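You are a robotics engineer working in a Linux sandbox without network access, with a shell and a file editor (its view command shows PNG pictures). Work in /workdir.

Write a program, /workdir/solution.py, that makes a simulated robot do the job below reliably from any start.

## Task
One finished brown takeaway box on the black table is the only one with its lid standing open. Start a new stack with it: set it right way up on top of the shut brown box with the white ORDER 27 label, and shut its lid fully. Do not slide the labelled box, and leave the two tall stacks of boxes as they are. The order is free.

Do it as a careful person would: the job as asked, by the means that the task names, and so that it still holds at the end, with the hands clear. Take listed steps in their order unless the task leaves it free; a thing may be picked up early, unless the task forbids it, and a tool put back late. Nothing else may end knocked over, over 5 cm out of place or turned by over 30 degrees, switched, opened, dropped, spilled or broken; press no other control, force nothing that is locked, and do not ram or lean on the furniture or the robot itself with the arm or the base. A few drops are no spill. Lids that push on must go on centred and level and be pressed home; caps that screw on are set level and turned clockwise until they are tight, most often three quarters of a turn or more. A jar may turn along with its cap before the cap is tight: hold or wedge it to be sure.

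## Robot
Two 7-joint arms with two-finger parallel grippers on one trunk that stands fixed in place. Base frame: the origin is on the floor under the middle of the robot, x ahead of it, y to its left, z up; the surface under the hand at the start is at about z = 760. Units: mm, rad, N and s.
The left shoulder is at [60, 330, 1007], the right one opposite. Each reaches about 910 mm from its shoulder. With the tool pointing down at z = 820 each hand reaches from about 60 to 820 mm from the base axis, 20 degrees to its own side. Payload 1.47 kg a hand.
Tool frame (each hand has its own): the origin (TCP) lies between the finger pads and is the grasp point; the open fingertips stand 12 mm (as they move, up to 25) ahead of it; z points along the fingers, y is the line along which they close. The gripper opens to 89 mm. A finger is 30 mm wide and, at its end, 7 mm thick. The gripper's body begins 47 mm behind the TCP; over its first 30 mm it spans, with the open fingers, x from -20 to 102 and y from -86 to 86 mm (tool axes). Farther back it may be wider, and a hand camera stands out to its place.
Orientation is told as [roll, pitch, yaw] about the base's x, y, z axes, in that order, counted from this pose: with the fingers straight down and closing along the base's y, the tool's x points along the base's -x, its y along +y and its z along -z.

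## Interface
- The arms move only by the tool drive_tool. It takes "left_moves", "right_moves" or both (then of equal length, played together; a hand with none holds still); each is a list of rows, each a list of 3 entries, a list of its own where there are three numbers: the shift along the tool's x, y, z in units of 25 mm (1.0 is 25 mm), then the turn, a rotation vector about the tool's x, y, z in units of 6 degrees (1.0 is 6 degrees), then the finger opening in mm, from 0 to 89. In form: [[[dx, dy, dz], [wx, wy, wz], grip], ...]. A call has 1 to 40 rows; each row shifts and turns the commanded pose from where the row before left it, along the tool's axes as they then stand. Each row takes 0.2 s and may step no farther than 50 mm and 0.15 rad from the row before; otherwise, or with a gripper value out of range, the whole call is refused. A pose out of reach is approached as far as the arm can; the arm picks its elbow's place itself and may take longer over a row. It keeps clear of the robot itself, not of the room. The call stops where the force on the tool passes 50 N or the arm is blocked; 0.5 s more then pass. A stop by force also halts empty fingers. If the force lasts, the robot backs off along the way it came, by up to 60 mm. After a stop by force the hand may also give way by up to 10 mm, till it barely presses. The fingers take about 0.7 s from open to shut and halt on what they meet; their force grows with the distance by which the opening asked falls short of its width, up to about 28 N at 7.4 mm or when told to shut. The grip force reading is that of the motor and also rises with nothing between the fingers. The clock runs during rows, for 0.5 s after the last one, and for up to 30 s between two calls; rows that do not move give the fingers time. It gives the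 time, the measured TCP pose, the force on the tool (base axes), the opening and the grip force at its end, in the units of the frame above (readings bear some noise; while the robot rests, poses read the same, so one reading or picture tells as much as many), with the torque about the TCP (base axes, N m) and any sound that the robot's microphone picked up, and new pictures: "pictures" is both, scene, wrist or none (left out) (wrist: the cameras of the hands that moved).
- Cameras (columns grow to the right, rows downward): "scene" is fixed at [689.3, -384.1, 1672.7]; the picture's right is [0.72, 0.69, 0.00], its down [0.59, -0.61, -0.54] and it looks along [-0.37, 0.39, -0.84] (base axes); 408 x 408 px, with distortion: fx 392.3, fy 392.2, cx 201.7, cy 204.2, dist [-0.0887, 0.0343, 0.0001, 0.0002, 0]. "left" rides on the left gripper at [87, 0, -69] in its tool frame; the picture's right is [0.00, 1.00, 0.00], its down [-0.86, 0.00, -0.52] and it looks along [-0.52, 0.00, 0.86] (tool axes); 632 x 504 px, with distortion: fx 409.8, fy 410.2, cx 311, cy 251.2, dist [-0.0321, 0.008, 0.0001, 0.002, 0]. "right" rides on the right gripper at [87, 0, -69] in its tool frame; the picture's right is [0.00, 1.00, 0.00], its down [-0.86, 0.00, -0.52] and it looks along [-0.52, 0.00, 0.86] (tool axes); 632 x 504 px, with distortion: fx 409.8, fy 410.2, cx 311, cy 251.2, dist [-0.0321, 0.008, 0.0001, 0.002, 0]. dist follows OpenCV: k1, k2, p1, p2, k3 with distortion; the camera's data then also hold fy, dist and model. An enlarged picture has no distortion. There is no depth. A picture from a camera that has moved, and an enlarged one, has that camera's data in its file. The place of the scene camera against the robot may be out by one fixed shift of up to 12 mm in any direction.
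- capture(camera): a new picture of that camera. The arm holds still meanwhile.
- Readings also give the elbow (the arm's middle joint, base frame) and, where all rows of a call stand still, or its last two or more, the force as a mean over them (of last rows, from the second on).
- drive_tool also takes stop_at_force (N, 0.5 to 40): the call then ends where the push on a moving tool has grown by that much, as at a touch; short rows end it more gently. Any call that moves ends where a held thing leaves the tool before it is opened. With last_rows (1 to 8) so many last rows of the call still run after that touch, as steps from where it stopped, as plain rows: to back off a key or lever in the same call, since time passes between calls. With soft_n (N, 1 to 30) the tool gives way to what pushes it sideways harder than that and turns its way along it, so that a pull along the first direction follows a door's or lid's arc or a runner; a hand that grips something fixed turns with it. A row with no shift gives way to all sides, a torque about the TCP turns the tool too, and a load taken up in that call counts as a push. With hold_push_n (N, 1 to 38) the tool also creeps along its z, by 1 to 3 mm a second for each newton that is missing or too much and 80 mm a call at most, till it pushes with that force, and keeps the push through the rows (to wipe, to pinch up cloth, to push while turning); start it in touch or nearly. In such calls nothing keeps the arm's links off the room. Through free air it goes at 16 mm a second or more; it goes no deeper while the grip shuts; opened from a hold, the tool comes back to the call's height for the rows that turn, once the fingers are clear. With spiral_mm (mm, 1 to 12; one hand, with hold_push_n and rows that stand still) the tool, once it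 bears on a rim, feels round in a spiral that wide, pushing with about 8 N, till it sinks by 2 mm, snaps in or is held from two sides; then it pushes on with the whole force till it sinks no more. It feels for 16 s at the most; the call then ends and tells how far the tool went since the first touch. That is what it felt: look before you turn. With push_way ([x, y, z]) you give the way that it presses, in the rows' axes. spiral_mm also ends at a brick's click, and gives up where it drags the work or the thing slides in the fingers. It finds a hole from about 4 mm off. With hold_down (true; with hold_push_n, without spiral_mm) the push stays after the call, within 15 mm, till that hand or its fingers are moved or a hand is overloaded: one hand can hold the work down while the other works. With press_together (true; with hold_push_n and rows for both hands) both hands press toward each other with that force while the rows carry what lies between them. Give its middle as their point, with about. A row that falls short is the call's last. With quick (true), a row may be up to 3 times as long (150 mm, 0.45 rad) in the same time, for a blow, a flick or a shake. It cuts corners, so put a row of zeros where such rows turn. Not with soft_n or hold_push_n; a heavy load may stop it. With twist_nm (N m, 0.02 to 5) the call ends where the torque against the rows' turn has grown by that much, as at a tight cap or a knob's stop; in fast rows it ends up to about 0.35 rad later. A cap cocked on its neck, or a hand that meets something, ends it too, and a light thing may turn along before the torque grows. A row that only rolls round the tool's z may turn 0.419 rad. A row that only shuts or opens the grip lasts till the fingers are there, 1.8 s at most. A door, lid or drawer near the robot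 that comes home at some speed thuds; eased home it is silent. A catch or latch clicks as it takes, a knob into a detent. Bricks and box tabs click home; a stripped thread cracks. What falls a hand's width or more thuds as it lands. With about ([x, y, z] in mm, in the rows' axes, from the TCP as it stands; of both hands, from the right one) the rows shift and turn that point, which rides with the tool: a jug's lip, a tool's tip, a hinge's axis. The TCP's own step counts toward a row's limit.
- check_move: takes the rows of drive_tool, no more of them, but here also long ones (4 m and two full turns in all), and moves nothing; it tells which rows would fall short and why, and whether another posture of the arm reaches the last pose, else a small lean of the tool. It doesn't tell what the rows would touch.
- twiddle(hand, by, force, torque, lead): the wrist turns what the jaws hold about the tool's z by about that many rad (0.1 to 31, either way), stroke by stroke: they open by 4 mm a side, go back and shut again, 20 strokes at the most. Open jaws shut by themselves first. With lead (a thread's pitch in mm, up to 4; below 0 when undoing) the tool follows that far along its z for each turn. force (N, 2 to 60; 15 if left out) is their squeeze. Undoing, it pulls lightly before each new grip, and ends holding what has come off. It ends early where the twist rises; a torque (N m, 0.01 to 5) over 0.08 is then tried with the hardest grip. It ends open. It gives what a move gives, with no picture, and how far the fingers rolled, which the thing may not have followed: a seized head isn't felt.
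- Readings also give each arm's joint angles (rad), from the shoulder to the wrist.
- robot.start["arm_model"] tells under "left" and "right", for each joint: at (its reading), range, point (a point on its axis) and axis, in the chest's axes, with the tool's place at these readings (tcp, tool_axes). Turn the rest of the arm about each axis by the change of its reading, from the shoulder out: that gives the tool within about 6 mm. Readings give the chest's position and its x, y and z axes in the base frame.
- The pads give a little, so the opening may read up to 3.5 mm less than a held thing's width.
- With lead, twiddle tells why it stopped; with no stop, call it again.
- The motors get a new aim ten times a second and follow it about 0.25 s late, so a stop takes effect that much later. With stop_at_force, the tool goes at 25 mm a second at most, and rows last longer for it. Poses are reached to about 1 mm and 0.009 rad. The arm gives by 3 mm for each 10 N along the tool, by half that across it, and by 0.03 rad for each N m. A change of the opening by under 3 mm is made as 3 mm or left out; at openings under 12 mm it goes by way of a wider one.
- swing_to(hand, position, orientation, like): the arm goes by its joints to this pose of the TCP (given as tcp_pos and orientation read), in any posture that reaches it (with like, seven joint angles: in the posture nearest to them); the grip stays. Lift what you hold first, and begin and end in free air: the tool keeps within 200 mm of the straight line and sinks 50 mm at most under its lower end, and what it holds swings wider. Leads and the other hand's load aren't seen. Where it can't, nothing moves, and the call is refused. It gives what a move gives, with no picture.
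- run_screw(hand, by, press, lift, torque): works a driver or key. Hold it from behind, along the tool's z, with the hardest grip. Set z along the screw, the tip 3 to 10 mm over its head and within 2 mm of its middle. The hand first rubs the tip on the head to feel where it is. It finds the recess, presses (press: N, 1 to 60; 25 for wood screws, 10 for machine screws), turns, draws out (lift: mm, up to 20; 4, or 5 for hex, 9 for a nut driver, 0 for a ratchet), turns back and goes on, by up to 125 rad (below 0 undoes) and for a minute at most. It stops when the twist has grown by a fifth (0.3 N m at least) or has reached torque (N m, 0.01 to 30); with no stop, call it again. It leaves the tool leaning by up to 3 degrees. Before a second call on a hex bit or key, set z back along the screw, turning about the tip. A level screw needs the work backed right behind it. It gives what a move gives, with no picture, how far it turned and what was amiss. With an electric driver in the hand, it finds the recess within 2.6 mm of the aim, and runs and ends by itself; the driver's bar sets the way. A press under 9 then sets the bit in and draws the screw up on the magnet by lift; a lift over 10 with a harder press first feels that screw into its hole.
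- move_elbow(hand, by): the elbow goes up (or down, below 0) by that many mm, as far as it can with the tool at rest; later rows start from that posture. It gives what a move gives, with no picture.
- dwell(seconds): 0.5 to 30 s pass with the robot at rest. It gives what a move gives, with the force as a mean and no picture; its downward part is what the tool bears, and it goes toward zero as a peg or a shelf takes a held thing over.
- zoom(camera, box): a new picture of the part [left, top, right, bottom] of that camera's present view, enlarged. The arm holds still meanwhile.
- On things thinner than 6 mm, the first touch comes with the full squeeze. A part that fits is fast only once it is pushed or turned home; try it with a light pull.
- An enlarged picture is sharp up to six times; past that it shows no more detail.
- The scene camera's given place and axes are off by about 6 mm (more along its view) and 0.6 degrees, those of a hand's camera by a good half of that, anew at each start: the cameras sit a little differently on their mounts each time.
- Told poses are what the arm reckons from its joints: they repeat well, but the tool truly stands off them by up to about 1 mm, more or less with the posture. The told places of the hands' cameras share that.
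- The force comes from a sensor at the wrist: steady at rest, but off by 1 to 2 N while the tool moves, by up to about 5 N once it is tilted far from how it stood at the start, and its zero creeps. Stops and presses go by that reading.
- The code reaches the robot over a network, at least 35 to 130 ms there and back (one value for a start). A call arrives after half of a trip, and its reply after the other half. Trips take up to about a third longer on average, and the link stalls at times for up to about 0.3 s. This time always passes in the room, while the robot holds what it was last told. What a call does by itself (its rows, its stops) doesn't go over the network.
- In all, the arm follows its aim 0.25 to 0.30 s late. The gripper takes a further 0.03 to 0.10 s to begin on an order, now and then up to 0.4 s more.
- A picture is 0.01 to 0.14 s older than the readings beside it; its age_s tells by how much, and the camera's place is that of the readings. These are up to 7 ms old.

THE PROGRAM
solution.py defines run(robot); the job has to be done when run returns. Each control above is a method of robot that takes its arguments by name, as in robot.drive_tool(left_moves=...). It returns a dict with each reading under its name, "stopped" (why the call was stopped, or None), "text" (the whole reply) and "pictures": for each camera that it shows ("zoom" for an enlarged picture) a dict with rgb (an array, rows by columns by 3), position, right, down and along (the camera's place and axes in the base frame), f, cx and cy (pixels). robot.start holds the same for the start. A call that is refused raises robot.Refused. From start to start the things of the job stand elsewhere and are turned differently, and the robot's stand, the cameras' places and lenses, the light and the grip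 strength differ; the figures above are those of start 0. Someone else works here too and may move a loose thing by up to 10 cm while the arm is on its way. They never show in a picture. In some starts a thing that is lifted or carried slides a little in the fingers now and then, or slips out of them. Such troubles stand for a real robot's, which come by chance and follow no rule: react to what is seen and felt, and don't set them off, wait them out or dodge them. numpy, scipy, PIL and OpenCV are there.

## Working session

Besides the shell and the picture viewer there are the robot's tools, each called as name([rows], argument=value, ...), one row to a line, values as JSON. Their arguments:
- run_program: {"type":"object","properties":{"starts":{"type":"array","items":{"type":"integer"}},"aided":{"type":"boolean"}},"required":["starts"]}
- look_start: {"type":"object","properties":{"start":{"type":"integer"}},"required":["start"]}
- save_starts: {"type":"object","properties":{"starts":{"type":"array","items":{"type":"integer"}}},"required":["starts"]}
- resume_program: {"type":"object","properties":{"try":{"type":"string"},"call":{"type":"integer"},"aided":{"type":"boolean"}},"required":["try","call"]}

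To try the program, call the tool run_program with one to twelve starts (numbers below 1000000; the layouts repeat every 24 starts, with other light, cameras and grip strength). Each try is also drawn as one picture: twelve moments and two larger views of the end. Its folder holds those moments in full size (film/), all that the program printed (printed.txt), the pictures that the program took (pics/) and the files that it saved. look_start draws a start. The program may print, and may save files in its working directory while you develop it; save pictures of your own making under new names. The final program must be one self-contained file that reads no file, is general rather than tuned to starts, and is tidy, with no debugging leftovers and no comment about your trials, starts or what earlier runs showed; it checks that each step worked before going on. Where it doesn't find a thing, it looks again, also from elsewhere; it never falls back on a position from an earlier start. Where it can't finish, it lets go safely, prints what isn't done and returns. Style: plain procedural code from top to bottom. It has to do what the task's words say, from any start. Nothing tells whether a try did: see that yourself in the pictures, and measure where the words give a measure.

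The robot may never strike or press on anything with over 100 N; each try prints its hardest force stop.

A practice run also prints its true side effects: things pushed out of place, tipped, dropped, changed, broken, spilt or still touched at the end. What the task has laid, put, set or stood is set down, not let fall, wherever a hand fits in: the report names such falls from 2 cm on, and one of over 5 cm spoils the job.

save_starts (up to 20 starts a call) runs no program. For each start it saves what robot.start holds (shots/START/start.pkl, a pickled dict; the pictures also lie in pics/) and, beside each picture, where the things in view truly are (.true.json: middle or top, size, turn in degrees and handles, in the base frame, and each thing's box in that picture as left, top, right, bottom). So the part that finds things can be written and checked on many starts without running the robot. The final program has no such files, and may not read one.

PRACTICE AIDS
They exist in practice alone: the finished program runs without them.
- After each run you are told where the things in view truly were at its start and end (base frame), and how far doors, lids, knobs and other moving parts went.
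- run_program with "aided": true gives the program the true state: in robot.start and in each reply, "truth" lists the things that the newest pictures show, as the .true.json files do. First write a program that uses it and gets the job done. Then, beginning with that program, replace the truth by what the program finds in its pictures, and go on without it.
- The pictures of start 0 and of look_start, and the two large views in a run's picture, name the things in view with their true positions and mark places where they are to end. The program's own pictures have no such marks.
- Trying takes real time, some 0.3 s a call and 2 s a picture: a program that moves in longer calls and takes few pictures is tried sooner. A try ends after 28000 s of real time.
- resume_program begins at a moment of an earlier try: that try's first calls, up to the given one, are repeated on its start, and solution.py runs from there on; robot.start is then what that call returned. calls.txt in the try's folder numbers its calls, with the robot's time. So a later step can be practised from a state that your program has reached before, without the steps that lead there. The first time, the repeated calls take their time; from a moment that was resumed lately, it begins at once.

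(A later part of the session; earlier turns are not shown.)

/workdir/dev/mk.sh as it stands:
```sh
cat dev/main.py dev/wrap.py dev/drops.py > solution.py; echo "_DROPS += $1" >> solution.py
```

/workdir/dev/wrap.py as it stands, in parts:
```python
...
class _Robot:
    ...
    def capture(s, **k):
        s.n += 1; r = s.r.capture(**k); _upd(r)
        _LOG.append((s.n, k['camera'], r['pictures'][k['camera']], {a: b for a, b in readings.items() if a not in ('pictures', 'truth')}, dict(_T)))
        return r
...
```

View /workdir/dev/v.png

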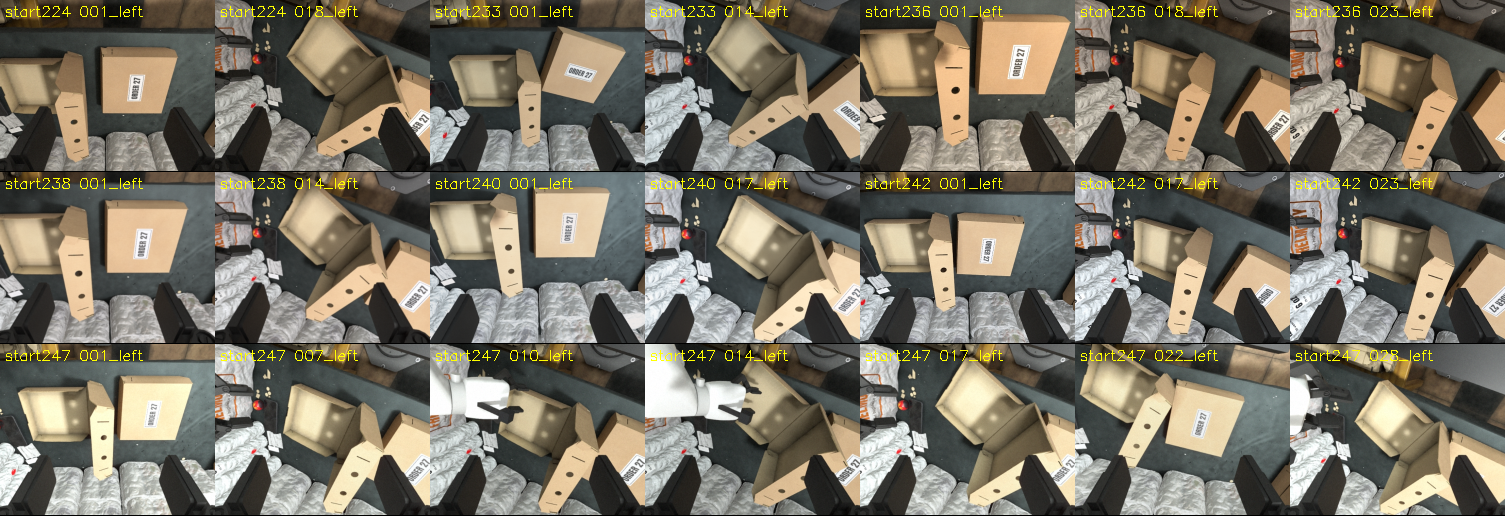

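```bash
cd /workdir; cat > solution.py <<'E'
def run(robot):
    for c in ('left', 'scene'):
        for t in robot.capture(camera=c)['truth']:
            if t['name'] in ('order box', 'box lid', 'takeaway box') and t['centre'][2] > 760 and t['centre'][1] < 500:
                print(c, t['name'], t['centre'], t.get('yaw'), t.get('now'))
E
```

```text
(no output)
```

resume_program(try="032_start247", call=20, aided=true)

```text
start 247: the program ran to its end; ended at 22 s after 2 calls; force stops 0; side effects: none; picture: runs/033_start247/film.png
truly, at the start (base frame, mm): takeaway box middle [470.0, -131.0, 789.0], turned 90.0 degrees; box lid middle [470.0, 50.0, 874.0], turned to 98.0 degrees (shut 0.0, open 98.0)
truly, at the end (base frame, mm): takeaway box middle [386.0, -93.0, 789.0], turned 70.0 degrees; box lid middle [449.0, 76.0, 874.0], turned to 98.0 degrees (shut 0.0, open 98.0); box lid middle [450.0, 237.0, 808.0], turned to -0.0 degrees (shut 0.0, open 98.0)
truly, parts that move: box lid turns from 0 (shut) to 98 (open) degrees: 98 at the start, 98 to 98 on the way, 98 at the end; tray right corner tab turns from 90 (shut) to 0 (open) degrees: -0.1 at the start, -0.1 to -0.1 on the way, -0.1 at the end; tray right corner tab turns from 90 (shut) to 0 (open) degrees: -0 at the start, -0 to -0 on the way, -0 at the end; tray right corner tab turns from 90 (shut) to 0 (open) degrees: -0 at the start, -0 to -0 on the way, -0 at the end; tray right corner tab turns from 90 (shut) to 0 (open) degrees: 0.3 at the start, 0.3 to 0.3 on the way, 0.3 at the end; tray right corner tab turns from 90 (shut) to 0 (open) degrees: -0 at the start, -0 to -0 on the way, -0 at the end; tray right corner tab turns from 90 (shut) to 0 (open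) degrees: 0.3 at the start, 0.3 to 0.3 on the way, 0.3 at the end; tray right corner tab turns from 90 (shut) to 0 (open) degrees: 0.3 at the start, 0.3 to 0.3 on the way, 0.3 at the end
left takeaway box [386.0, -93.0, 789.0] 70.0 None
left box lid [449.0, 76.0, 874.0] None 98.0
left box lid [450.0, 237.0, 808.0] None -0.0
scene takeaway box [386.0, -93.0, 789.0] 70.0 None
scene box lid [449.0, 76.0, 874.0] None 98.0
scene box lid [450.0, 237.0, 808.0] None -0.0
```

resume_program(try="032_start247", call=39, aided=true)

```text
start 247: the program ran to its end; ended at 42 s after 2 calls; force stops 0; side effects: near box is still touched; picture: runs/034_start247/film.png
truly, at the start (base frame, mm): takeaway box middle [470.0, -131.0, 789.0], turned 90.0 degrees; box lid middle [470.0, 50.0, 874.0], turned to 98.0 degrees (shut 0.0, open 98.0)
truly, at the end (base frame, mm): takeaway box middle [387.0, -93.0, 886.0], turned 70.0 degrees; order box middle [450.0, 233.0, 789.0], turned -91.0 degrees; box lid middle [449.0, 76.0, 971.0], turned to 98.0 degrees (shut 0.0, open 98.0); box lid middle [450.0, 237.0, 808.0], turned to -0.0 degrees (shut 0.0, open 98.0); tray right corner tab middle [225.0, -343.0, 645.0], turned to -0.1 degrees (shut 90.0, open 0.0); tray right corner tab middle [223.0, -323.0, 619.0], turned to 0.3 degrees (shut 90.0, open 0.0); tray right corner tab middle [224.0, -342.0, 639.0], turned to -0.0 degrees (shut 90.0, open 0.0); tray right corner tab middle [227.0, -328.0, 621.0], turned to 0.3 degrees (shut 90.0, open 0.0); tray right corner tab middle [224.0, -331.0, 623.0], turned to 0.3 degrees (shut 90.0, open 0.0); tray right corner tab middle [229.0, -327.0, 617.0], turned to 0.3 degrees (shut 90.0, open 0.0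); tray right corner tab middle [225.0, -341.0, 635.0], turned to -0.0 degrees (shut 90.0, open 0.0); tray right corner tab middle [225.0, -340.0, 631.0], turned to -0.0 degrees (shut 90.0, open 0.0); tray right corner tab middle [225.0, -338.0, 628.0], turned to -0.0 degrees (shut 90.0, open 0.0); tray right corner tab middle [224.0, -338.0, 625.0], turned to 0.2 degrees (shut 90.0, open 0.0)
truly, parts that move: box lid turns from 0 (shut) to 98 (open) degrees: 98 at the start, 98 to 98 on the way, 98 at the end; box lid turns from 0 (shut) to 98 (open) degrees: 98 at the start, 98 to 98 on the way, 98 at the end; box lid turns from 0 (shut) to 98 (open) degrees: -0 at the start, -0 to -0 on the way, -0 at the end; tray right corner tab turns from 90 (shut) to 0 (open) degrees: -0.1 at the start, -0.1 to -0.1 on the way, -0.1 at the end; tray right corner tab turns from 90 (shut) to 0 (open) degrees: -0 at the start, -0 to -0 on the way, -0 at the end; tray right corner tab turns from 90 (shut) to 0 (open) degrees: 0.3 at the start, 0.3 to 0.3 on the way, 0.3 at the end; tray right corner tab turns from 90 (shut) to 0 (open) degrees: -0 at the start, -0 to -0 on the way, -0 at the end; tray right corner tab turns from 90 (shut) to 0 (open) degrees: 0.3 at the start, 0.3 to 0.3 on the way, 0.3 at the end
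left takeaway box [387.0, -93.0, 886.0] 70.0 None
left order box [450.0, 233.0, 789.0] -91.0 None
left box lid [449.0, 76.0, 971.0] None 98.0
left box lid [450.0, 237.0, 808.0] None -0.0
scene takeaway box [387.0, -93.0, 886.0] 70.0 None
scene order box [450.0, 233.0, 789.0] -91.0 None
scene box lid [449.0, 76.0, 971.0] None 98.0
scene box lid [450.0, 237.0, 808.0] None -0.0
```

```bash
cd /workdir; cp dev/main.py solution.py; md5sum solution.py
```

```text
3be72d498de07b035f37f732a7d47b21  solution.py
```

```bash
cd /workdir; sh dev/mk.sh "[(330,0,0),(260,10,-8),(200,-10,8),(90,0,5)]"
```

```text
(no output)
```

run_program(starts=[223,205,209,204], aided=true)

```text
start 223: the program ran to its end; ended at 368 s after 314 calls; force stops 0; side effects: none; picture: runs/035_start223/film.png
truly, at the start (base frame, mm): takeaway box middle [470.0, -131.0, 789.0], turned 90.0 degrees; order box middle [450.0, 230.0, 789.0], turned -90.0 degrees; box lid middle [470.0, 50.0, 874.0], turned to 98.0 degrees (shut 0.0, open 98.0); box lid middle [450.0, 234.0, 808.0], turned to -0.0 degrees (shut 0.0, open 98.0)
truly, at the end (base frame, mm): takeaway box middle [452.0, 239.0, 853.0], turned 88.0 degrees; order box middle [452.0, 235.0, 789.0], turned -91.0 degrees; box lid middle [452.0, 235.0, 872.0], turned to -0.0 degrees (shut 0.0, open 98.0); box lid middle [452.0, 238.0, 808.0], turned to -0.0 degrees (shut 0.0, open 98.0); box lid middle [405.0, 800.0, 1065.0], turned to -0.0 degrees (shut 0.0, open 98.0)
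truly, parts that move: box lid turns from 0 (shut) to 98 (open) degrees: 98 at the start, 98 to 98 on the way, 98 at the end; box lid turns from 0 (shut) to 98 (open) degrees: -0 at the start, -0 to -0 on the way, -0 at the end; box lid turns from 0 (shut) to 98 (open) degrees: 98 at the start, 88.2 to 98 on the way, 98 at the end; tray right corner tab turns from 90 (shut) to 0 (open) degrees: -0.1 at the start, -0.1 to -0.1 on the way, -0.1 at the end; tray right corner tab turns from 90 (shut) to 0 (open) degrees: -0 at the start, -0 to -0 on the way, -0 at the end; tray right corner tab turns from 90 (shut) to 0 (open) degrees: -0 at the start, -0 to -0 on the way, -0 at the end; tray right corner tab turns from 90 (shut) to 0 (open) degrees: -0 at the start, -0 to -0 on the way, -0 at the end; tray right corner tab turns from 90 (shut) to 0 (open) degrees: 0.3 at the start, 0.3 to 0.3 on the way, 0.3 at the end
Done: the box stands on the labelled box with its lid shut.

start 205: the program ran to its end; ended at 287 s after 237 calls; force stops 0; side effects: none; picture: runs/035_start205/film.png
truly, at the start (base frame, mm): takeaway box middle [520.0, -81.0, 789.0], turned 90.0 degrees; box lid middle [520.0, 100.0, 874.0], turned to 98.0 degrees (shut 0.0, open 98.0)
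truly, at the end (base frame, mm): takeaway box middle [503.0, 292.0, 853.0], turned 89.0 degrees; box lid middle [503.0, 288.0, 872.0], turned to -0.0 degrees (shut 0.0, open 98.0); box lid middle [503.0, 291.0, 808.0], turned to -0.0 degrees (shut 0.0, open 98.0); box lid middle [455.0, 850.0, 1065.0], turned to -0.0 degrees (shut 0.0, open 98.0); box lid middle [461.0, 865.0, 1130.0], turned to -0.0 degrees (shut 0.0, open 98.0)
truly, parts that move: box lid turns from 0 (shut) to 98 (open) degrees: 98 at the start, 98 to 98 on the way, 98 at the end; box lid turns from 0 (shut) to 98 (open) degrees: 98 at the start, 98 to 98 on the way, 98 at the end; box lid turns from 0 (shut) to 98 (open) degrees: -0 at the start, -0 to -0 on the way, -0 at the end; tray right corner tab turns from 90 (shut) to 0 (open) degrees: -0.1 at the start, -0.1 to -0.1 on the way, -0.1 at the end; tray right corner tab turns from 90 (shut) to 0 (open) degrees: -0 at the start, -0 to -0 on the way, -0 at the end; tray right corner tab turns from 90 (shut) to 0 (open) degrees: -0 at the start, -0 to -0 on the way, -0 at the end; tray right corner tab turns from 90 (shut) to 0 (open) degrees: -0 at the start, -0 to -0 on the way, -0 at the end; tray right corner tab turns from 90 (shut) to 0 (open) degrees: 0.3 at the start, 0.3 to 0.3 on the way, 0.3 at the end
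Done: the box stands on the labelled box with its lid shut.

start 209: the program ran to its end; ended at 246 s after 195 calls; force stops 0; side effects: none; picture: runs/035_start209/film.png
truly, at the start (base frame, mm): takeaway box middle [570.0, -81.0, 789.0], turned 90.0 degrees; order box middle [505.0, 286.0, 789.0], turned 164.0 degrees; box lid middle [570.0, 100.0, 874.0], turned to 98.0 degrees (shut 0.0, open 98.0); box lid middle [508.0, 285.0, 808.0], turned to -0.0 degrees (shut 0.0, open 98.0)
truly, at the end (base frame, mm): takeaway box middle [507.0, 285.0, 853.0], turned 75.0 degrees; order box middle [504.0, 289.0, 789.0], turned 165.0 degrees; box lid middle [506.0, 281.0, 872.0], turned to -0.0 degrees (shut 0.0, open 98.0); box lid middle [508.0, 288.0, 808.0], turned to -0.0 degrees (shut 0.0, open 98.0)
truly, parts that move: box lid turns from 0 (shut) to 98 (open) degrees: 98 at the start, 98 to 98 on the way, 98 at the end; box lid turns from 0 (shut) to 98 (open) degrees: -0 at the start, -0 to -0 on the way, -0 at the end; box lid turns from 0 (shut) to 98 (open) degrees: 98 at the start, 98 to 98 on the way, 98 at the end; tray right corner tab turns from 90 (shut) to 0 (open) degrees: -0.1 at the start, -0.1 to -0.1 on the way, -0.1 at the end; tray right corner tab turns from 90 (shut) to 0 (open) degrees: -0 at the start, -0 to -0 on the way, -0 at the end; tray right corner tab turns from 90 (shut) to 0 (open) degrees: -0 at the start, -0 to -0 on the way, -0 at the end; tray right corner tab turns from 90 (shut) to 0 (open) degrees: 0.3 at the start, 0.3 to 0.3 on the way, 0.3 at the end; tray right corner tab turns from 90 (shut) to 0 (open) degrees: -0 at the start, -0 to -0 on the way, -0 at the end
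Done: the box stands on the labelled box with its lid shut.

start 204: the program ran to its end; ended at 241 s after 207 calls; force stops 0; side effects: none; picture: runs/035_start204/film.png
truly, at the start (base frame, mm): takeaway box middle [620.0, -231.0, 789.0], turned 90.0 degrees; order box middle [610.0, 209.0, 789.0], turned -75.0 degrees; box lid middle [620.0, -50.0, 874.0], turned to 98.0 degrees (shut 0.0, open 98.0); box lid middle [609.0, 213.0, 808.0], turned to -0.0 degrees (shut 0.0, open 98.0)
truly, at the end (base frame, mm): takeaway box middle [610.0, 216.0, 853.0], turned 105.0 degrees; order box middle [610.0, 210.0, 789.0], turned -75.0 degrees; box lid middle [611.0, 212.0, 872.0], turned to -0.0 degrees (shut 0.0, open 98.0); box lid middle [554.0, 700.0, 1065.0], turned to -0.0 degrees (shut 0.0, open 98.0); box lid middle [561.0, 715.0, 1130.0], turned to -0.0 degrees (shut 0.0, open 98.0); takeaway box middle [557.0, 715.0, 1111.0], turned 180.0 degrees; takeaway box middle [551.0, 700.0, 1046.0], turned 180.0 degrees; box lid middle [571.0, 697.0, 1001.0], turned to -0.0 degrees (shut 0.0, open 98.0); takeaway box middle [567.0, 697.0, 982.0], turned 176.0 degrees; box lid middle [609.0, 213.0, 808.0], turned to -0.0 degrees (shut 0.0, open 98.0); box lid middle [570.0, 706.0, 936.0], turned to -0.0 degrees (shut 0.0, open 98.0)
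truly, parts that move: box lid turns from 0 (shut) to 98 (open) degrees: 98 at the start, 98 to 98 on the way, 98 at the end; box lid turns from 0 (shut) to 98 (open) degrees: -0 at the start, -0 to -0 on the way, -0 at the end; box lid turns from 0 (shut) to 98 (open) degrees: 98 at the start, 98 to 98 on the way, 98 at the end; tray right corner tab turns from 90 (shut) to 0 (open) degrees: -0.1 at the start, -0.1 to -0.1 on the way, -0.1 at the end; tray right corner tab turns from 90 (shut) to 0 (open) degrees: -0 at the start, -0 to -0 on the way, -0 at the end; tray right corner tab turns from 90 (shut) to 0 (open) degrees: -0 at the start, -0 to -0 on the way, -0 at the end; tray right corner tab turns from 90 (shut) to 0 (open) degrees: -0 at the start, -0 to -0 on the way, -0 at the end; tray right corner tab turns from 90 (shut) to 0 (open) degrees: 0.3 at the start, 0.3 to 0.3 on the way, 0.3 at the end
Done: the box stands on the labelled box with its lid shut.
```

```bash
cd /workdir; cp dev/main.py solution.py; md5sum solution.py; grep -c DROP runs/035_*/log.txt; grep -h 'out of reach\|REFUSED' runs/035_*/log.txt | cut -c1-200 | head -5; grep -h 'search_order_box<track_order_box: \[' runs/035_*/log.txt | cut -c1-170 | head
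```

```text
3be72d498de07b035f37f732a7d47b21  solution.py
runs/035_start204/log.txt:4
runs/035_start205/log.txt:3
runs/035_start209/log.txt:4
runs/035_start223/log.txt:4
```

```bash
cd /workdir && md5sum solution.py dev/main.py && wc -l solution.py && python -m py_compile solution.py && echo compiled && grep -n -i -E "truth|open\(|pickle|\.json|imwrite|\.save\(|trial|debug|start [0-9]|earlier run" solution.py; echo ---; cat solution.py
```

```text
3be72d498de07b035f37f732a7d47b21  solution.py
3be72d498de07b035f37f732a7d47b21  dev/main.py
708 solution.py
compiled
---
"""Set the open takeaway box on the labelled box and shut its lid.

The right hand pinches the tray's side wall and carries the box while the left hand watches.
The left hand then pushes the lid shut while the right hand watches.  Both boxes are found by
fitting the outline of a card model to the pictures of the hands' cameras.

A box is a dict: "at" (the middle of the tray's underside), "axes" (x toward the hinge, z up)
and "lid" (the angle by which it is open).  A tool pose is a pair of position and axes.
Units are mm and degrees.
"""
from contextlib import suppress

import cv2
import numpy as np
from scipy.ndimage import maximum_filter
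from scipy.spatial.transform import Rotation

TABLE_Z = 760.0
BOX_HEIGHT = 64.0
STACK_Z = TABLE_Z + BOX_HEIGHT
CARRY_Z = STACK_Z + 32.0
LID_OPEN = 98.0
HINGE = np.array([117.0, 0.0, 0.0])
TOP_MIDDLE = np.array([-5.5, 0.0, BOX_HEIGHT])
UP = np.array([0.0, 0.0, 1.0])

TOOL_DOWN = np.diag([-1.0, 1.0, -1.0])
CAMERA_AT = np.array([87.0, 0.0, -69.0])
CAMERA_ALONG = np.array([-0.518, 0.0, 0.855])
FINGERTIP = 25.0

ATTEMPTS = 10
# Other places to look from: for each hand, a spot on the table and the camera's offset from it.
LOOKOUTS = [(((520, 170, TABLE_Z), (-260, 20, 540)), ((520, -170, TABLE_Z), (-260, -20, 540))),
            (((600, 60, TABLE_Z), (-150, 170, 560)), ((600, -60, TABLE_Z), (-150, -170, 560))),
            (((480, 330, TABLE_Z), (-220, -40, 540)), ((520, 200, TABLE_Z), (-250, -300, 520)))]

readings = {}


class Unfinished(Exception):
    """The job cannot be taken any further."""


# ---------------------------------------------------------------- the box's shape

def turn(axes, angles):
    return Rotation.from_euler(axes, angles, degrees=True).as_matrix()


def both_sides(half):
    """A face across the box, from the corners of its left half."""
    return half + [(x, -y, z) for x, y, z in reversed(half)]


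def with_mirror(face):
    return [face, [(x, -y, z) for x, y, z in face]]


TRAY = [both_sides([(-118.5, 108.5, 0), (117, 108.5, 0)]),
        both_sides([(-118.5, 108.5, 0), (-118.5, 108.5, 57)]),
        *with_mirror([(-118.5, 108.5, 0), (117, 108.5, 0), (96, 108.5, 46), (89, 108.5, 57),
                      (-118.5, 108.5, 57)])]
LID = [both_sides([(110.5, 115.5, 64.5), (-122, 115.5, 64.5)]),
       both_sides([(117, 108.5, 0), (115.8, 133, 12.5), (110.5, 115.5, 64.5)]),
       both_sides([(-122, 115.5, 64.5), (-127.6, 128, 22.5), (-130, 93, 4)]),
       *with_mirror([(110.5, 115.5, 64.5), (-122, 115.5, 64.5), (-126, 126.5, 23),
                     (-96, 131, 6), (93, 131, 6), (115.6, 128.7, 15)])]
FACES = np.array([face + face[-1:] * (6 - len(face)) for face in TRAY + LID], float)
FACE_ON_LID = (np.arange(len(FACES)) >= len(TRAY))[:, None]


def edge_samples():
    """Points along all edges, the edges' directions, and whether they belong to the lid."""
    edges = {}
    for number, face in enumerate(TRAY + LID):
        for ends in zip(face, face[1:] + face[:1]):
            edges[tuple(sorted(ends))] = number >= len(TRAY)
    points, ways, on_lid = [], [], []
    for (start, end), lid in edges.items():
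        span = np.subtract(end, start)
        count = max(2, int(np.linalg.norm(span) / 8))
        points += [start + span * (k + 0.5) / count for k in range(count)]
        ways += [span / np.linalg.norm(span)] * count
        on_lid += [lid] * count
    return np.array(points), np.array(ways), np.array(on_lid)


EDGE_POINTS, EDGE_WAYS, EDGE_ON_LID = edge_samples()
LABEL_POINTS = TOP_MIDDLE + [[(x, y, 0) for y in range(-44, 45, 4)] for x in range(-16, 17, 4)]


def new_box(at, heading, lid):
    return {"at": np.array(at, float), "axes": turn("z", heading), "lid": lid}


def heading_of(box):
    return np.degrees(np.arctan2(box["axes"][1, 0], box["axes"][0, 0]))


def tilt_of(box):
    return np.degrees(np.arccos(min(1.0, box["axes"][2, 2])))


def placed(box, points, on_lid=False):
    """Points given on the shut box, in the base frame."""
    swung = (points - HINGE) @ turn("y", box["lid"]).T + HINGE
    return np.where(np.asarray(on_lid)[..., None], swung, points) @ box["axes"].T + box["at"]


# ---------------------------------------------------------------- pictures

def tool_pose(hand):
    angles = np.degrees(readings[hand + "_orientation"])
    return np.array(readings[hand + "_tcp_pos"], float), turn("xyz", angles) @ TOOL_DOWN


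def robot_spheres(camera):
    """Middles and radii of spheres that cover what a hand's camera can see of the robot."""
    spheres = []
    for hand in ("left", "right"):
        at, axes = tool_pose(hand)
        half = readings[hand + "_width"] / 2
        parts = [((0, side * (half + out), z), radius) for side in (-1, 1)
                 for out, z, radius in ((4, 10, 15), (8, -4, 18), (12, -18, 20), (22, -34, 22))]
        if hand != camera:
            parts += [((0, 0, z), 62) for z in range(-85, -270, -30)] + [(CAMERA_AT, 32)]
            forearm = np.linspace(at - 250 * axes[:, 2], readings[hand + "_elbow"], 10)
            spheres += [(middle, 65) for middle in forearm]
        spheres += [(at + axes @ middle, radius) for middle, radius in parts]
    return spheres


def project(view, points):
    local = (points - view["at"]) @ view["axes"].T
    depth = local[..., 2]
    return (local / np.maximum(depth, 1.0)[..., None]) @ view["lens"][:2].T, depth


def sample(image, pixels):
    """The image's values at these pixels, and zero outside of it."""
    grid = pixels.reshape(-1, pixels.shape[-2], 2).astype(np.float32)
    return cv2.remap(image, grid, None, cv2.INTER_LINEAR).reshape(pixels.shape[:-1])


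def make_view(camera, picture):
    """An undistorted picture as maps: how warm its colour is, what is card, what is in sight."""
    lens = np.array([[picture["f"], 0, picture["cx"]],
                     [0, picture.get("fy", picture["f"]), picture["cy"]], [0, 0, 1]], float)
    rgb = cv2.undistort(picture["rgb"], lens, np.array(picture.get("dist", [0] * 5), float))
    red, green, blue = cv2.split(cv2.GaussianBlur(rgb.astype(np.float32), (0, 0), 0.8))
    # Overexposed card has lost some of its red and shows as pale yellow.
    yellow = np.minimum(red, green) - blue
    bleached = np.clip((green - 222) / 20, 0, 1) * np.clip((yellow - 10) / 10, 0, 1)
    warm = np.log((red + 12) / (blue + 12)) + 0.3 * bleached
    view = {"lens": lens, "at": np.array(picture["position"], float),
            "axes": np.array([picture["right"], picture["down"], picture["along"]], float),
            "warm": warm, "blue": blue, "clear": np.zeros_like(blue)}
    view["clear"][6:-6, 6:-6] = 1
    for middle, radius in robot_spheres(camera):
        pixel, depth = project(view, middle)
        if depth > radius + 10:
            size = lens[0, 0] * radius * np.linalg.norm(middle - view["at"]) / depth ** 2
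            cv2.circle(view["clear"], (int(pixel[0]), int(pixel[1])), int(size), 0, -1)
    table_warm = float(np.percentile(warm, 12))
    view["card"] = np.clip((warm - table_warm - 0.25) / 0.08, -1, 1) * view["clear"]
    view["clear"][cv2.dilate(blue, np.ones((3, 3))) > 240] = 0  # glare hides a rim
    return view


def look(robot):
    return [make_view(hand, robot.capture(camera=hand)["pictures"][hand])
            for hand in ("left", "right")]


# ---------------------------------------------------------------- fitting a box to pictures

# How far a fit may stray: along the box's x, y, z, about them, and in the lid's angle.
ON_A_LEVEL = np.array([40, 40, 0.01, 0.01, 0.01, 15, 0.01])
ANY_WAY = np.array([40, 40, 12, 5, 5, 15, 4.0])
IN_THE_GRIP = np.array([6, 0.3, 10, 0.3, 5, 0.3, 0.01])
LID_ONLY = np.array([0.01] * 6 + [10.0])
CAMERA_SLACK = 3.0
WIDE = (35, 28, 20, 14, 10, 7, 5)
NARROW = (16, 12, 8, 6, 5)


def covered(view, pixels, boxes):
    """Which of the pixels show one of the boxes."""
    corners = np.concatenate([placed(box, FACES, FACE_ON_LID) for box in boxes]) - view["at"]
    walls = np.cross(corners, np.roll(corners, -1, axis=1))
    walls *= np.sign(np.sum(walls[:, 0] * corners[:, 2], axis=1))[:, None, None]
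    rays = np.c_[pixels, np.ones(len(pixels))] @ np.linalg.inv(view["lens"]).T @ view["axes"]
    return (walls @ rays.T >= -1e-6).all(axis=1).any(axis=0)


def match_outline(view, box, others, reach):
    """For each point of the box's outline: the gap to the nearest rim of card in the picture
    (nan if there is none), and how that gap shrinks as the box or its lid is moved.
    Points at which card stands against card tell nothing and are left out."""
    points = placed(box, EDGE_POINTS, EDGE_ON_LID)
    pixels, depth = project(view, points)
    scale = view["lens"][0, 0] / np.maximum(depth, 1.0)
    along = project(view, placed(box, EDGE_POINTS + EDGE_WAYS, EDGE_ON_LID))[0] - pixels
    length = np.linalg.norm(along, axis=1)
    along /= length[:, None] + 1e-9
    outward = along[:, ::-1] * [1, -1]
    front, back = (covered(view, pixels + side * outward, [box] + others) for side in (0.7, -0.7))
    outward[front] *= -1
    use = (front != back) & (depth > 40) & (length > 0.25 * scale)
    use &= sample(view["clear"], pixels) > 0.99
    if not use.any():
        return np.zeros(0), np.zeros((0, 7))
    points, pixels, scale, along, outward = (a[use] for a in (points, pixels, scale, along, outward))

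    widest = int(min(70, reach * scale.max())) + 3
    offsets = np.arange(-widest, widest + 1)
    line = pixels[:, None] + outward[:, None] * offsets[:, None]
    profile = np.mean([sample(view["warm"], line + k * along[:, None]) for k in (-3, 0, 3)], axis=0)
    clear = sample(view["clear"], line) > 0.99
    fall = (profile[:, :-4] - profile[:, 4:]) * clear[:, :-4] * clear[:, 4:]
    gaps = offsets[2:-2] / scale[:, None]
    worth = np.where((fall > 0.12) & (np.abs(gaps) <= reach), fall / (1 + (gaps / reach) ** 2), 0)
    gaps = np.where(worth.max(axis=1) > 0, gaps[np.arange(len(gaps)), worth.argmax(axis=1)], np.nan)

    slant = np.sum(outward * (pixels - view["lens"][:2, 2]), axis=1) / view["lens"][0, 0]
    pull = np.c_[outward, -slant] @ view["axes"] @ box["axes"]
    local = (points - box["at"]) @ box["axes"]
    by_lid = np.cross(local - HINGE, pull)[:, 1] * EDGE_ON_LID[use]
    rates = np.c_[pull, np.radians(np.c_[np.cross(local, pull), by_lid])]
    telling = ~np.isnan(gaps) | (sample(view["card"], pixels + 4 * outward) <= 0)
    return gaps[telling], rates[telling]


def fit(box, views, others, slack, reaches):
    """Move the box, and each camera a little, till the outline lies on the pictures' rims.
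    The result also tells how many of the outline's points were "seen" there, what "share" of
    the outline these are, the fit's "merit" against other fits, and the cameras' "shifts"."""
    slack = np.r_[slack, np.full(3 * len(views), CAMERA_SLACK)]
    moved = np.zeros(len(slack))
    for reach in reaches:
        gaps, rates = [], []
        for view, shift, own in zip(views, moved[7:].reshape(-1, 3), np.eye(len(views))):
            gap, rate = match_outline({**view, "at": view["at"] + shift}, box, others, reach)
            gaps.append(gap)
            rates.append(np.c_[rate, np.kron(own, -rate[:, :3] @ box["axes"].T)])
        gaps, rates = np.concatenate(gaps), np.concatenate(rates)
        outline, found = len(gaps), ~np.isnan(gaps)
        gaps, rates, step = gaps[found], rates[found], np.zeros(len(slack))
        for _ in range(3):
            weighted = rates.T / (1 + ((gaps - rates @ step) / (0.4 * reach)) ** 2) / 6.0 ** 2
            step = np.linalg.solve(weighted @ rates + np.diag(slack ** -2),
                                   weighted @ gaps - moved / slack ** 2)
        moved += step
        box = {"at": box["at"] + box["axes"] @ step[:3], "lid": box["lid"] + step[6],
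               "axes": box["axes"] @ Rotation.from_rotvec(step[3:6], degrees=True).as_matrix()}
    misses = np.abs(gaps - rates @ step)
    seen = int(np.sum(misses < 3.5))
    share = seen / max(outline, 1)
    return {**box, "seen": seen, "share": share, "merit": share * np.sum(np.exp(-misses / 3)),
            "shifts": moved[7:].reshape(-1, 3)}


def best_of(fits):
    return max(fits, key=lambda box: box["merit"], default=None)


def is_seen(box):
    return box["seen"] >= 60 and box["share"] >= 0.65


def is_glimpsed(box):
    """Enough to confirm a box that is largely hidden."""
    return box["seen"] >= 30 and box["share"] >= 0.7


def distance(box, other):
    return np.linalg.norm(box["at"] - other["at"])


def apart(box, other):
    """The farthest that a corner of the one tray is from that of the other."""
    return np.linalg.norm(placed(box, FACES[0]) - placed(other, FACES[0]), axis=1).max()


# ---------------------------------------------------------------- searching the table

CELL = 10.0
MARGIN = 32
GRID = np.stack(np.meshgrid(np.arange(-20, 1130, CELL), np.arange(-720, 810, CELL),
                            np.arange(TABLE_Z, TABLE_Z + 400, CELL), indexing="ij"), axis=-1)
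HEADINGS = np.arange(0, 360, 10)
INNER_POINTS = (EDGE_POINTS - [0, 0, 32]) * [0.93, 0.92, 0.85] + [0, 0, 32]


def card_grid(views):
    """For each cell above the table: how clearly the pictures show card in its direction."""
    grid = np.zeros(GRID.shape[:3], np.float32)
    for view in views:
        pixels, depth = project(view, GRID)
        card = sample(view["card"], pixels) * (depth > 40)
        grid += np.minimum(card, 2 * card)
    return grid


def likely_poses(grid, shape, count, labelled=False):
    """The places and headings at which a box in this attitude lies best within card."""
    points = placed(shape, INNER_POINTS, EDGE_ON_LID)[::3]
    signs = np.ones(len(points))
    if labelled:
        label = placed(shape, LABEL_POINTS).reshape(-1, 3)[::5]
        points, signs = np.r_[points, label], np.r_[signs, -np.ones(len(label))]
    rows, columns = np.subtract(grid.shape[:2], 2 * MARGIN)
    scores = np.zeros((len(HEADINGS), rows, columns), np.float32)
    for score, heading in zip(scores, HEADINGS):
        cells = np.rint((points @ turn("z", heading).T - TABLE_Z * UP) / CELL).astype(int)
        cells = np.clip(cells + [MARGIN, MARGIN, 0], 0, [2 * MARGIN, 2 * MARGIN, grid.shape[2] - 1])
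        for (i, j, k), sign in zip(cells, signs):
            score += sign * grid[i:i + rows, j:j + columns, k]
    peaks = np.argwhere(scores == maximum_filter(scores, (5, 7, 7), mode="wrap"))
    best = peaks[np.argsort(-scores[tuple(peaks.T)])[:count]]
    return [{"at": np.r_[GRID[i + MARGIN, j + MARGIN, 0, :2], shape["at"][2]], "lid": shape["lid"],
             "axes": turn("z", HEADINGS[k]) @ shape["axes"]} for k, i, j in best]


def shows_label(view, box):
    """Whether the middle of the box's top is whiter than the card beside it and bears print."""
    label, before, behind = (sample(view["blue"], project(view, placed(box, points))[0]) for points
                             in (LABEL_POINTS, LABEL_POINTS - [70, 0, 0], LABEL_POINTS + [70, 0, 0]))
< truncated lines 336-361 >
...12, 12)):
        shape = {"at": np.zeros(3), "axes": turn("xy", lean), "lid": LID_OPEN}
        shape["at"][2] = TABLE_Z - placed(shape, FACES, FACE_ON_LID)[..., 2].min()
        unusual.append(shape)
    return level, unusual


def refit(box, views, order):
    """The resting box, fitted anew, and exactly level if it lies on the table or the stack."""
    free = fit(box, views, [order], ANY_WAY, WIDE)
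    guesses = [new_box([*near["at"][:2], z], heading_of(near),
                       LID_OPEN if near["lid"] > LID_OPEN - 10 else near["lid"])
               for near in (box, free) for z in (TABLE_Z, STACK_Z)
               if tilt_of(near) < 8 and abs(near["at"][2] - z) < 25]
    level = best_of(fit(guess, views, [order], ON_A_LEVEL, NARROW) for guess in guesses)
    return level if level and level["merit"] > 0.6 * free["merit"] else free


def search_takeaway_box(views, order, expected):
    """The box that is to be moved: open on the table at first, later near where it was left."""
    fits = [refit(expected, views, order)] if expected else []
    grid, best = card_grid(views), None
    for shapes, count in zip(resting_shapes(), (4, 2) if expected else (4,)):
        guesses = [pose for shape in shapes for pose in likely_poses(grid, shape, count)]
        fits += [fit(guess, views, [order], ANY_WAY, WIDE) for guess in guesses
                 if not expected or distance(guess, expected) < 300]
        fits = [box for box in fits if can_rest(box, order)]
        if fits:
            best = refit(best_of(fits), views, order)
            if is_seen(best) and best["share"] > 0.8:
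                break
    return best if best and is_seen(best) else None


def track_order_box(views, order, box):
    """Bring the labelled box's place up to date, by what shows of it beside the other box or else
    by its label.  Tells whether it was seen."""
    again = fit(order, views, [box], ON_A_LEVEL, NARROW)
    if not is_glimpsed(again):
        again = search_order_box(views, [box])
    if not again or distance(again, order) > 200:
        return False
    order.update(again)
    return True


# ---------------------------------------------------------------- moving the hands

def drive(robot, hand, poses, opening, pace=40.0, **options):
    """Move the hand through the poses by pace mm a row, and tell whether it arrived."""
    at, axes = tool_pose(hand)
    rows, stations = [], []
    for goal, goal_axes in poses:
        shift = goal - at
        spin = Rotation.from_matrix(axes.T @ goal_axes).as_rotvec(degrees=True)
        count = 1 + int(max(np.linalg.norm(shift), 5.5 * np.linalg.norm(spin)) / pace)
        for _ in range(count):
            rows.append([(axes.T @ shift / count / 25).tolist(), (spin / count / 6).tolist(), opening])
            at = at + shift / count
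            axes = axes @ Rotation.from_rotvec(spin / count, degrees=True).as_matrix()
            stations.append(at)
    for first in range(0, len(rows), 40):
        readings.update(robot.drive_tool(**{hand + "_moves": rows[first:first + 40]}, **options))
        short = np.linalg.norm(tool_pose(hand)[0] - stations[first:first + 40][-1])
        if readings["stopped"] or short > 6:
            return False
    return True


def set_fingers(robot, hand, opening):
    readings.update(robot.drive_tool(**{hand + "_moves": [[[0, 0, 0], [0, 0, 0], opening]] * 2}))


def raise_elbow(robot, hand):
    """A sunken elbow would bring the shoulder's joint to its end as the hand goes across."""
    with suppress(robot.Refused):
        readings.update(robot.move_elbow(hand=hand, by=200))


def take_posts(robot, left, right, right_opening=89):
    """Move both hands, beginning with the one that makes room for the other."""
    moves = [("left", left, 89), ("right", right, right_opening)]
    if left[0][1] < tool_pose("left")[0][1]:
        moves.reverse()
    for hand, pose, opening in moves:
        drive(robot, hand, [pose], opening)


def aimed(target, offset, yaw):
    """The tool pose that puts the camera at this offset from the target, looking at it."""
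    axes = turn("z", yaw) @ TOOL_DOWN
    sight = -np.array(offset) / np.linalg.norm(offset)
    lean = np.cross(axes @ CAMERA_ALONG, sight)
    angle = np.arccos(sight @ axes @ CAMERA_ALONG)
    axes = Rotation.from_rotvec(lean / np.linalg.norm(lean) * angle).as_matrix() @ axes
    return np.add(target, offset) - axes @ CAMERA_AT, axes


def left_post(place):
    return aimed((place[0], place[1] + 40, STACK_Z), (-250, 110, 420), 30)


def right_post(place):
    return aimed((place[0], place[1] + 30, STACK_Z + 60), (-250, -290, 370), -30)


# ---------------------------------------------------------------- finding both boxes

def survey(robot, order=None, expected=None):
    """Both boxes, as seen from where the hands are.  If either is not seen, or the box seems to
    lie so that it cannot be worked on, the hands look from other places."""
    box = None
    for lookout in [None] + LOOKOUTS:
        if lookout:
            take_posts(robot, aimed(*lookout[0], 15), aimed(*lookout[1], -15))
        views = look(robot)
        if not expected:
            order = search_order_box(views, []) or order
        box = (order and search_takeaway_box(views, order, expected)) or box
        if box and track_order_box(views, order, box) and (can_grip(box) or is_stacked(box, order)):
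            break
    if not box:
        raise Unfinished("I could not find " + ("it" if order else "the labelled box"))
    return order, box


def can_grip(box):
    return box["lid"] >= 70


def stacked_pose(order, z=STACK_Z):
    """Square on the labelled box, a little toward the front since the open lid weighs at the back."""
    box = new_box([*placed(order, TOP_MIDDLE)[:2], z], 50 + (heading_of(order) - 50) % 90, LID_OPEN)
    return {**box, "at": placed(box, np.array([-2.0, 0.0, 0.0]))}


def is_stacked(box, order):
    offset = placed(box, TOP_MIDDLE) - placed(order, TOP_MIDDLE) - BOX_HEIGHT * UP
    twist = (heading_of(box) - heading_of(order) + 45) % 90 - 45
    return tilt_of(box) < 3.5 and np.linalg.norm(offset) < 18 and abs(twist) < 7


# ---------------------------------------------------------------- carrying the box

GRIP_AT = np.array([52.0, 106.0, 40.0])
GRIP_AXES = turn("zy", (180, -30)) @ TOOL_DOWN


def grip_pose(box, back=0.0):
    """The right hand's pose astride the tray's side wall, or drawn back from there on a slope
    that keeps its camera clear of the lid."""
    return placed(box, GRIP_AT + back * np.array([-0.66, 0.0, 0.75])), box["axes"] @ GRIP_AXES


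def hover_pose(box):
    at, axes = grip_pose(box, 120)
    return at + turn("z", heading_of(box)) @ [-40, 0, 175], axes


def box_at_hand():
    """Where the box is if the right hand holds it as it was gripped."""
    at, axes = tool_pose("right")
    axes = axes @ GRIP_AXES.T
    return {"at": at - axes @ GRIP_AT, "axes": axes, "lid": LID_OPEN}


def is_holding():
    return 0.7 < readings["right_width"] < 5


def let_go(robot):
    """Open the right hand and take it away.  A box that has slipped out may lean its lid over
    the hand's camera, so the hand dips and goes toward the tray's front before it rises."""
    at, axes = tool_pose("right")
    front = turn("z", heading_of(box_at_hand())) @ [-1, 0, 0]
    low = np.r_[at[:2], min(at[2], STACK_Z + GRIP_AT[2])]
    set_fingers(robot, "right", 55)
    drive(robot, "right", [(low, axes)], 55, 5, stop_at_force=3)
    low = tool_pose("right")[0] + 3 * UP
    drive(robot, "right", [(low + 120 * front, axes), (low + 135 * front + 30 * UP, axes)], 55, 12)
    drive(robot, "right", [(low + 135 * front + 230 * UP, axes)], 60, 30)


def take_hold(robot, box, order):
    """Close in on the wall in stages, checking that the box stays put, and pinch it.
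    Tells whether it is held."""
    for back, pace, options in ((120, 30, {}), (60, 15, {}), (0, 5, {"stop_at_force": 3})):
        before, box = box, refit(box, look(robot), order)
        if not (is_seen(box) and apart(box, before) < 25
                and drive(robot, "right", [grip_pose(box, back)], 60, pace, **options)):
            return False
    before, box = box, refit(box, look(robot), order)
    if is_seen(box) and apart(box, before) < 15:
        set_fingers(robot, "right", 0)
    return is_holding()


def carry(robot, box, goal, pace=10.0, **options):
    """Move the hand so that the box in it, which is now at box, comes to the goal."""
    if is_holding():
        at, axes = tool_pose("right")
        swing = goal["axes"] @ box["axes"].T
        pose = goal["at"] + swing @ (at - box["at"]), swing @ axes
        drive(robot, "right", [pose], 0, pace, **options)


def lower(robot, floor):
    """Lower the held box till it is felt to land, twice at one height.  Tells whether it was."""
    at, axes = tool_pose("right")
    lowest, landed = at - (box_at_hand()["at"][2] - floor + 15) * UP, np.inf
    for _ in range(5):
        drive(robot, "right", [(lowest, axes)], 0, 3, stop_at_force=3)
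        if not (is_holding() and readings["stopped"]):
            break
        before, landed = landed, tool_pose("right")[0][2]
        if before - landed < 3:
            return True
    return False


def level_in_the_air(box):
    return new_box([*box["at"][:2], CARRY_Z], heading_of(box), box["lid"])


def sits_well(box):
    """Whether the box is seen in the right hand, and has slid no more than a little in it."""
    slide = np.linalg.norm(grip_pose(box)[0] - tool_pose("right")[0])
    return is_glimpsed(box) and slide < 15 and apart(box, box_at_hand()) < 40


def set_on_stack(robot, order):
    """Carry the held box over the labelled one in legs, levelling it where it has slid in the
    fingers, and lower it.  Tells whether it rests there."""
    box = box_at_hand()
    # The grip says where the box is just now, which shows how each camera is off.
    shifts = fit(box, look(robot), [order], LID_ONLY, WIDE)["shifts"]
    carry(robot, box, {**box, "at": box["at"] + 25 * UP})
    carry(robot, box_at_hand(), level_in_the_air(box))
    for _ in range(16):
        if not is_holding():
            break
        views = [{**view, "at": view["at"] + shift} for view, shift in zip(look(robot), shifts)]
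        box = fit(box_at_hand(), views, [order], IN_THE_GRIP, WIDE)
        tracked = track_order_box(views, order, box)
        goal = stacked_pose(order, CARRY_Z)
        way = distance(box, goal)
        if not sits_well(box) or (way < 150 and not tracked):
            break
        if apart(box, level_in_the_air(box)) > 12:
            carry(robot, box, level_in_the_air(box), stop_at_force=3)
        elif apart(box, goal) > 15:
            goal["at"] = box["at"] + (goal["at"] - box["at"]) / np.ceil(way / 130)
            drive(robot, "left", [left_post(goal["at"])], 89)
            carry(robot, box, goal, stop_at_force=3)
        else:
            carry(robot, box, goal)
            if is_holding() and lower(robot, STACK_Z):
                return True
            carry(robot, box_at_hand(), level_in_the_air(box_at_hand()))
    return False


def set_down(robot, order):
    """Set the held box down where it is, or farther back if it would land on the other's edge."""
    box = box_at_hand()
    away = (box["at"] - order["at"]) * [1, 1, 0]
    way = np.linalg.norm(away)
    if 170 < way < 330:
        raised = box["at"] + 20 * UP
        carry(robot, box, {**box, "at": raised})
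        carry(robot, box_at_hand(), {**box, "at": raised + away * (330 / way - 1)})
    if is_holding():
        lower(robot, TABLE_Z)


def move_box(robot, box, order):
    """One go at setting the box on the labelled one.  Gives where the box should be now."""
    if not can_grip(box):
        raise Unfinished("its lid has fallen over the wall by which I carry it")
    take_posts(robot, left_post(box["at"]), hover_pose(box), 60)
    raise_elbow(robot, "right")
    if not take_hold(robot, box, order):
        back = max(120.0, np.linalg.norm(tool_pose("right")[0] - grip_pose(box)[0]))
        drive(robot, "right", [grip_pose(box, back), hover_pose(box)], 60, 20)
        return box
    if not set_on_stack(robot, order) and is_holding():
        set_down(robot, order)
    left_at = box_at_hand()
    let_go(robot)
    drive(robot, "left", [left_post((left_at["at"] + order["at"]) / 2)], 89)
    if distance(left_at, order) < 130:
        drive(robot, "right", [right_post(order["at"])], 89)
    return left_at


# ---------------------------------------------------------------- shutting the lid

PUSH_AT = np.array([-88.0, 0.0, 65.0])


def push_pose(box, lid, behind=0.0, above=0.0):
    """The left hand's pose with its shut fingertips on the outside of the lid at this angle."""
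    point = placed({**box, "lid": lid}, PUSH_AT, True)
    return point + box["axes"] @ [12 + behind, 0, FINGERTIP + above], box["axes"] @ TOOL_DOWN


def shut_lid(robot, box, order):
    """Push the lid over from behind and press it home.  Tells whether it was felt to be home."""
    start = box["lid"]
    clear = push_pose(box, LID_OPEN, 30, 115)
    home = False
    raise_elbow(robot, "left")
    if drive(robot, "left", [clear], 0):
        now = refit(box, look(robot), order)
        if is_seen(now) and apart(now, box) < 15:
            sweep = [push_pose(box, lid) for lid in np.arange(start, 19, -6)]
            if (drive(robot, "left", [push_pose(box, start, 30, 10)], 0, 25)
                    and drive(robot, "left", sweep + [push_pose(box, 0, 0, 20)], 0, 12)):
                drive(robot, "left", [push_pose(box, 0, 0, -8)], 0, 3, stop_at_force=3)
                gap = tool_pose("left")[0][2] - push_pose(box, 0)[0][2]
                home = bool(readings["stopped"]) and gap < 4
    at, axes = tool_pose("left")
    drive(robot, "left", [(np.r_[at[:2], min(at[2] + 110, clear[0][2])], axes), left_post(box["at"])], 0)
    set_fingers(robot, "left", 89)
    return home


# ---------------------------------------------------------------- the job

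def do_job(robot):
    order, box = survey(robot)
    pressed = False
    for _ in range(ATTEMPTS):
        if not is_stacked(box, order):
            expected = move_box(robot, box, order)
        else:
            pressed = shut_lid(robot, box, order)
            expected = {**box, "lid": 0.0} if pressed else box
        order, box = survey(robot, order, expected)
        if pressed and is_stacked(box, order) and box["lid"] < 6:
            return
    raise Unfinished("its lid is not shut" if is_stacked(box, order) else "it is not on the stack")


def run(robot):
    readings.update(robot.start)
    try:
        do_job(robot)
        print("Done: the box stands on the labelled box with its lid shut.")
    except (Unfinished, robot.Refused) as reason:
        if is_holding():
            lower(robot, TABLE_Z)
            let_go(robot)
        print("Not done: the box is not stacked and shut;", reason)
```

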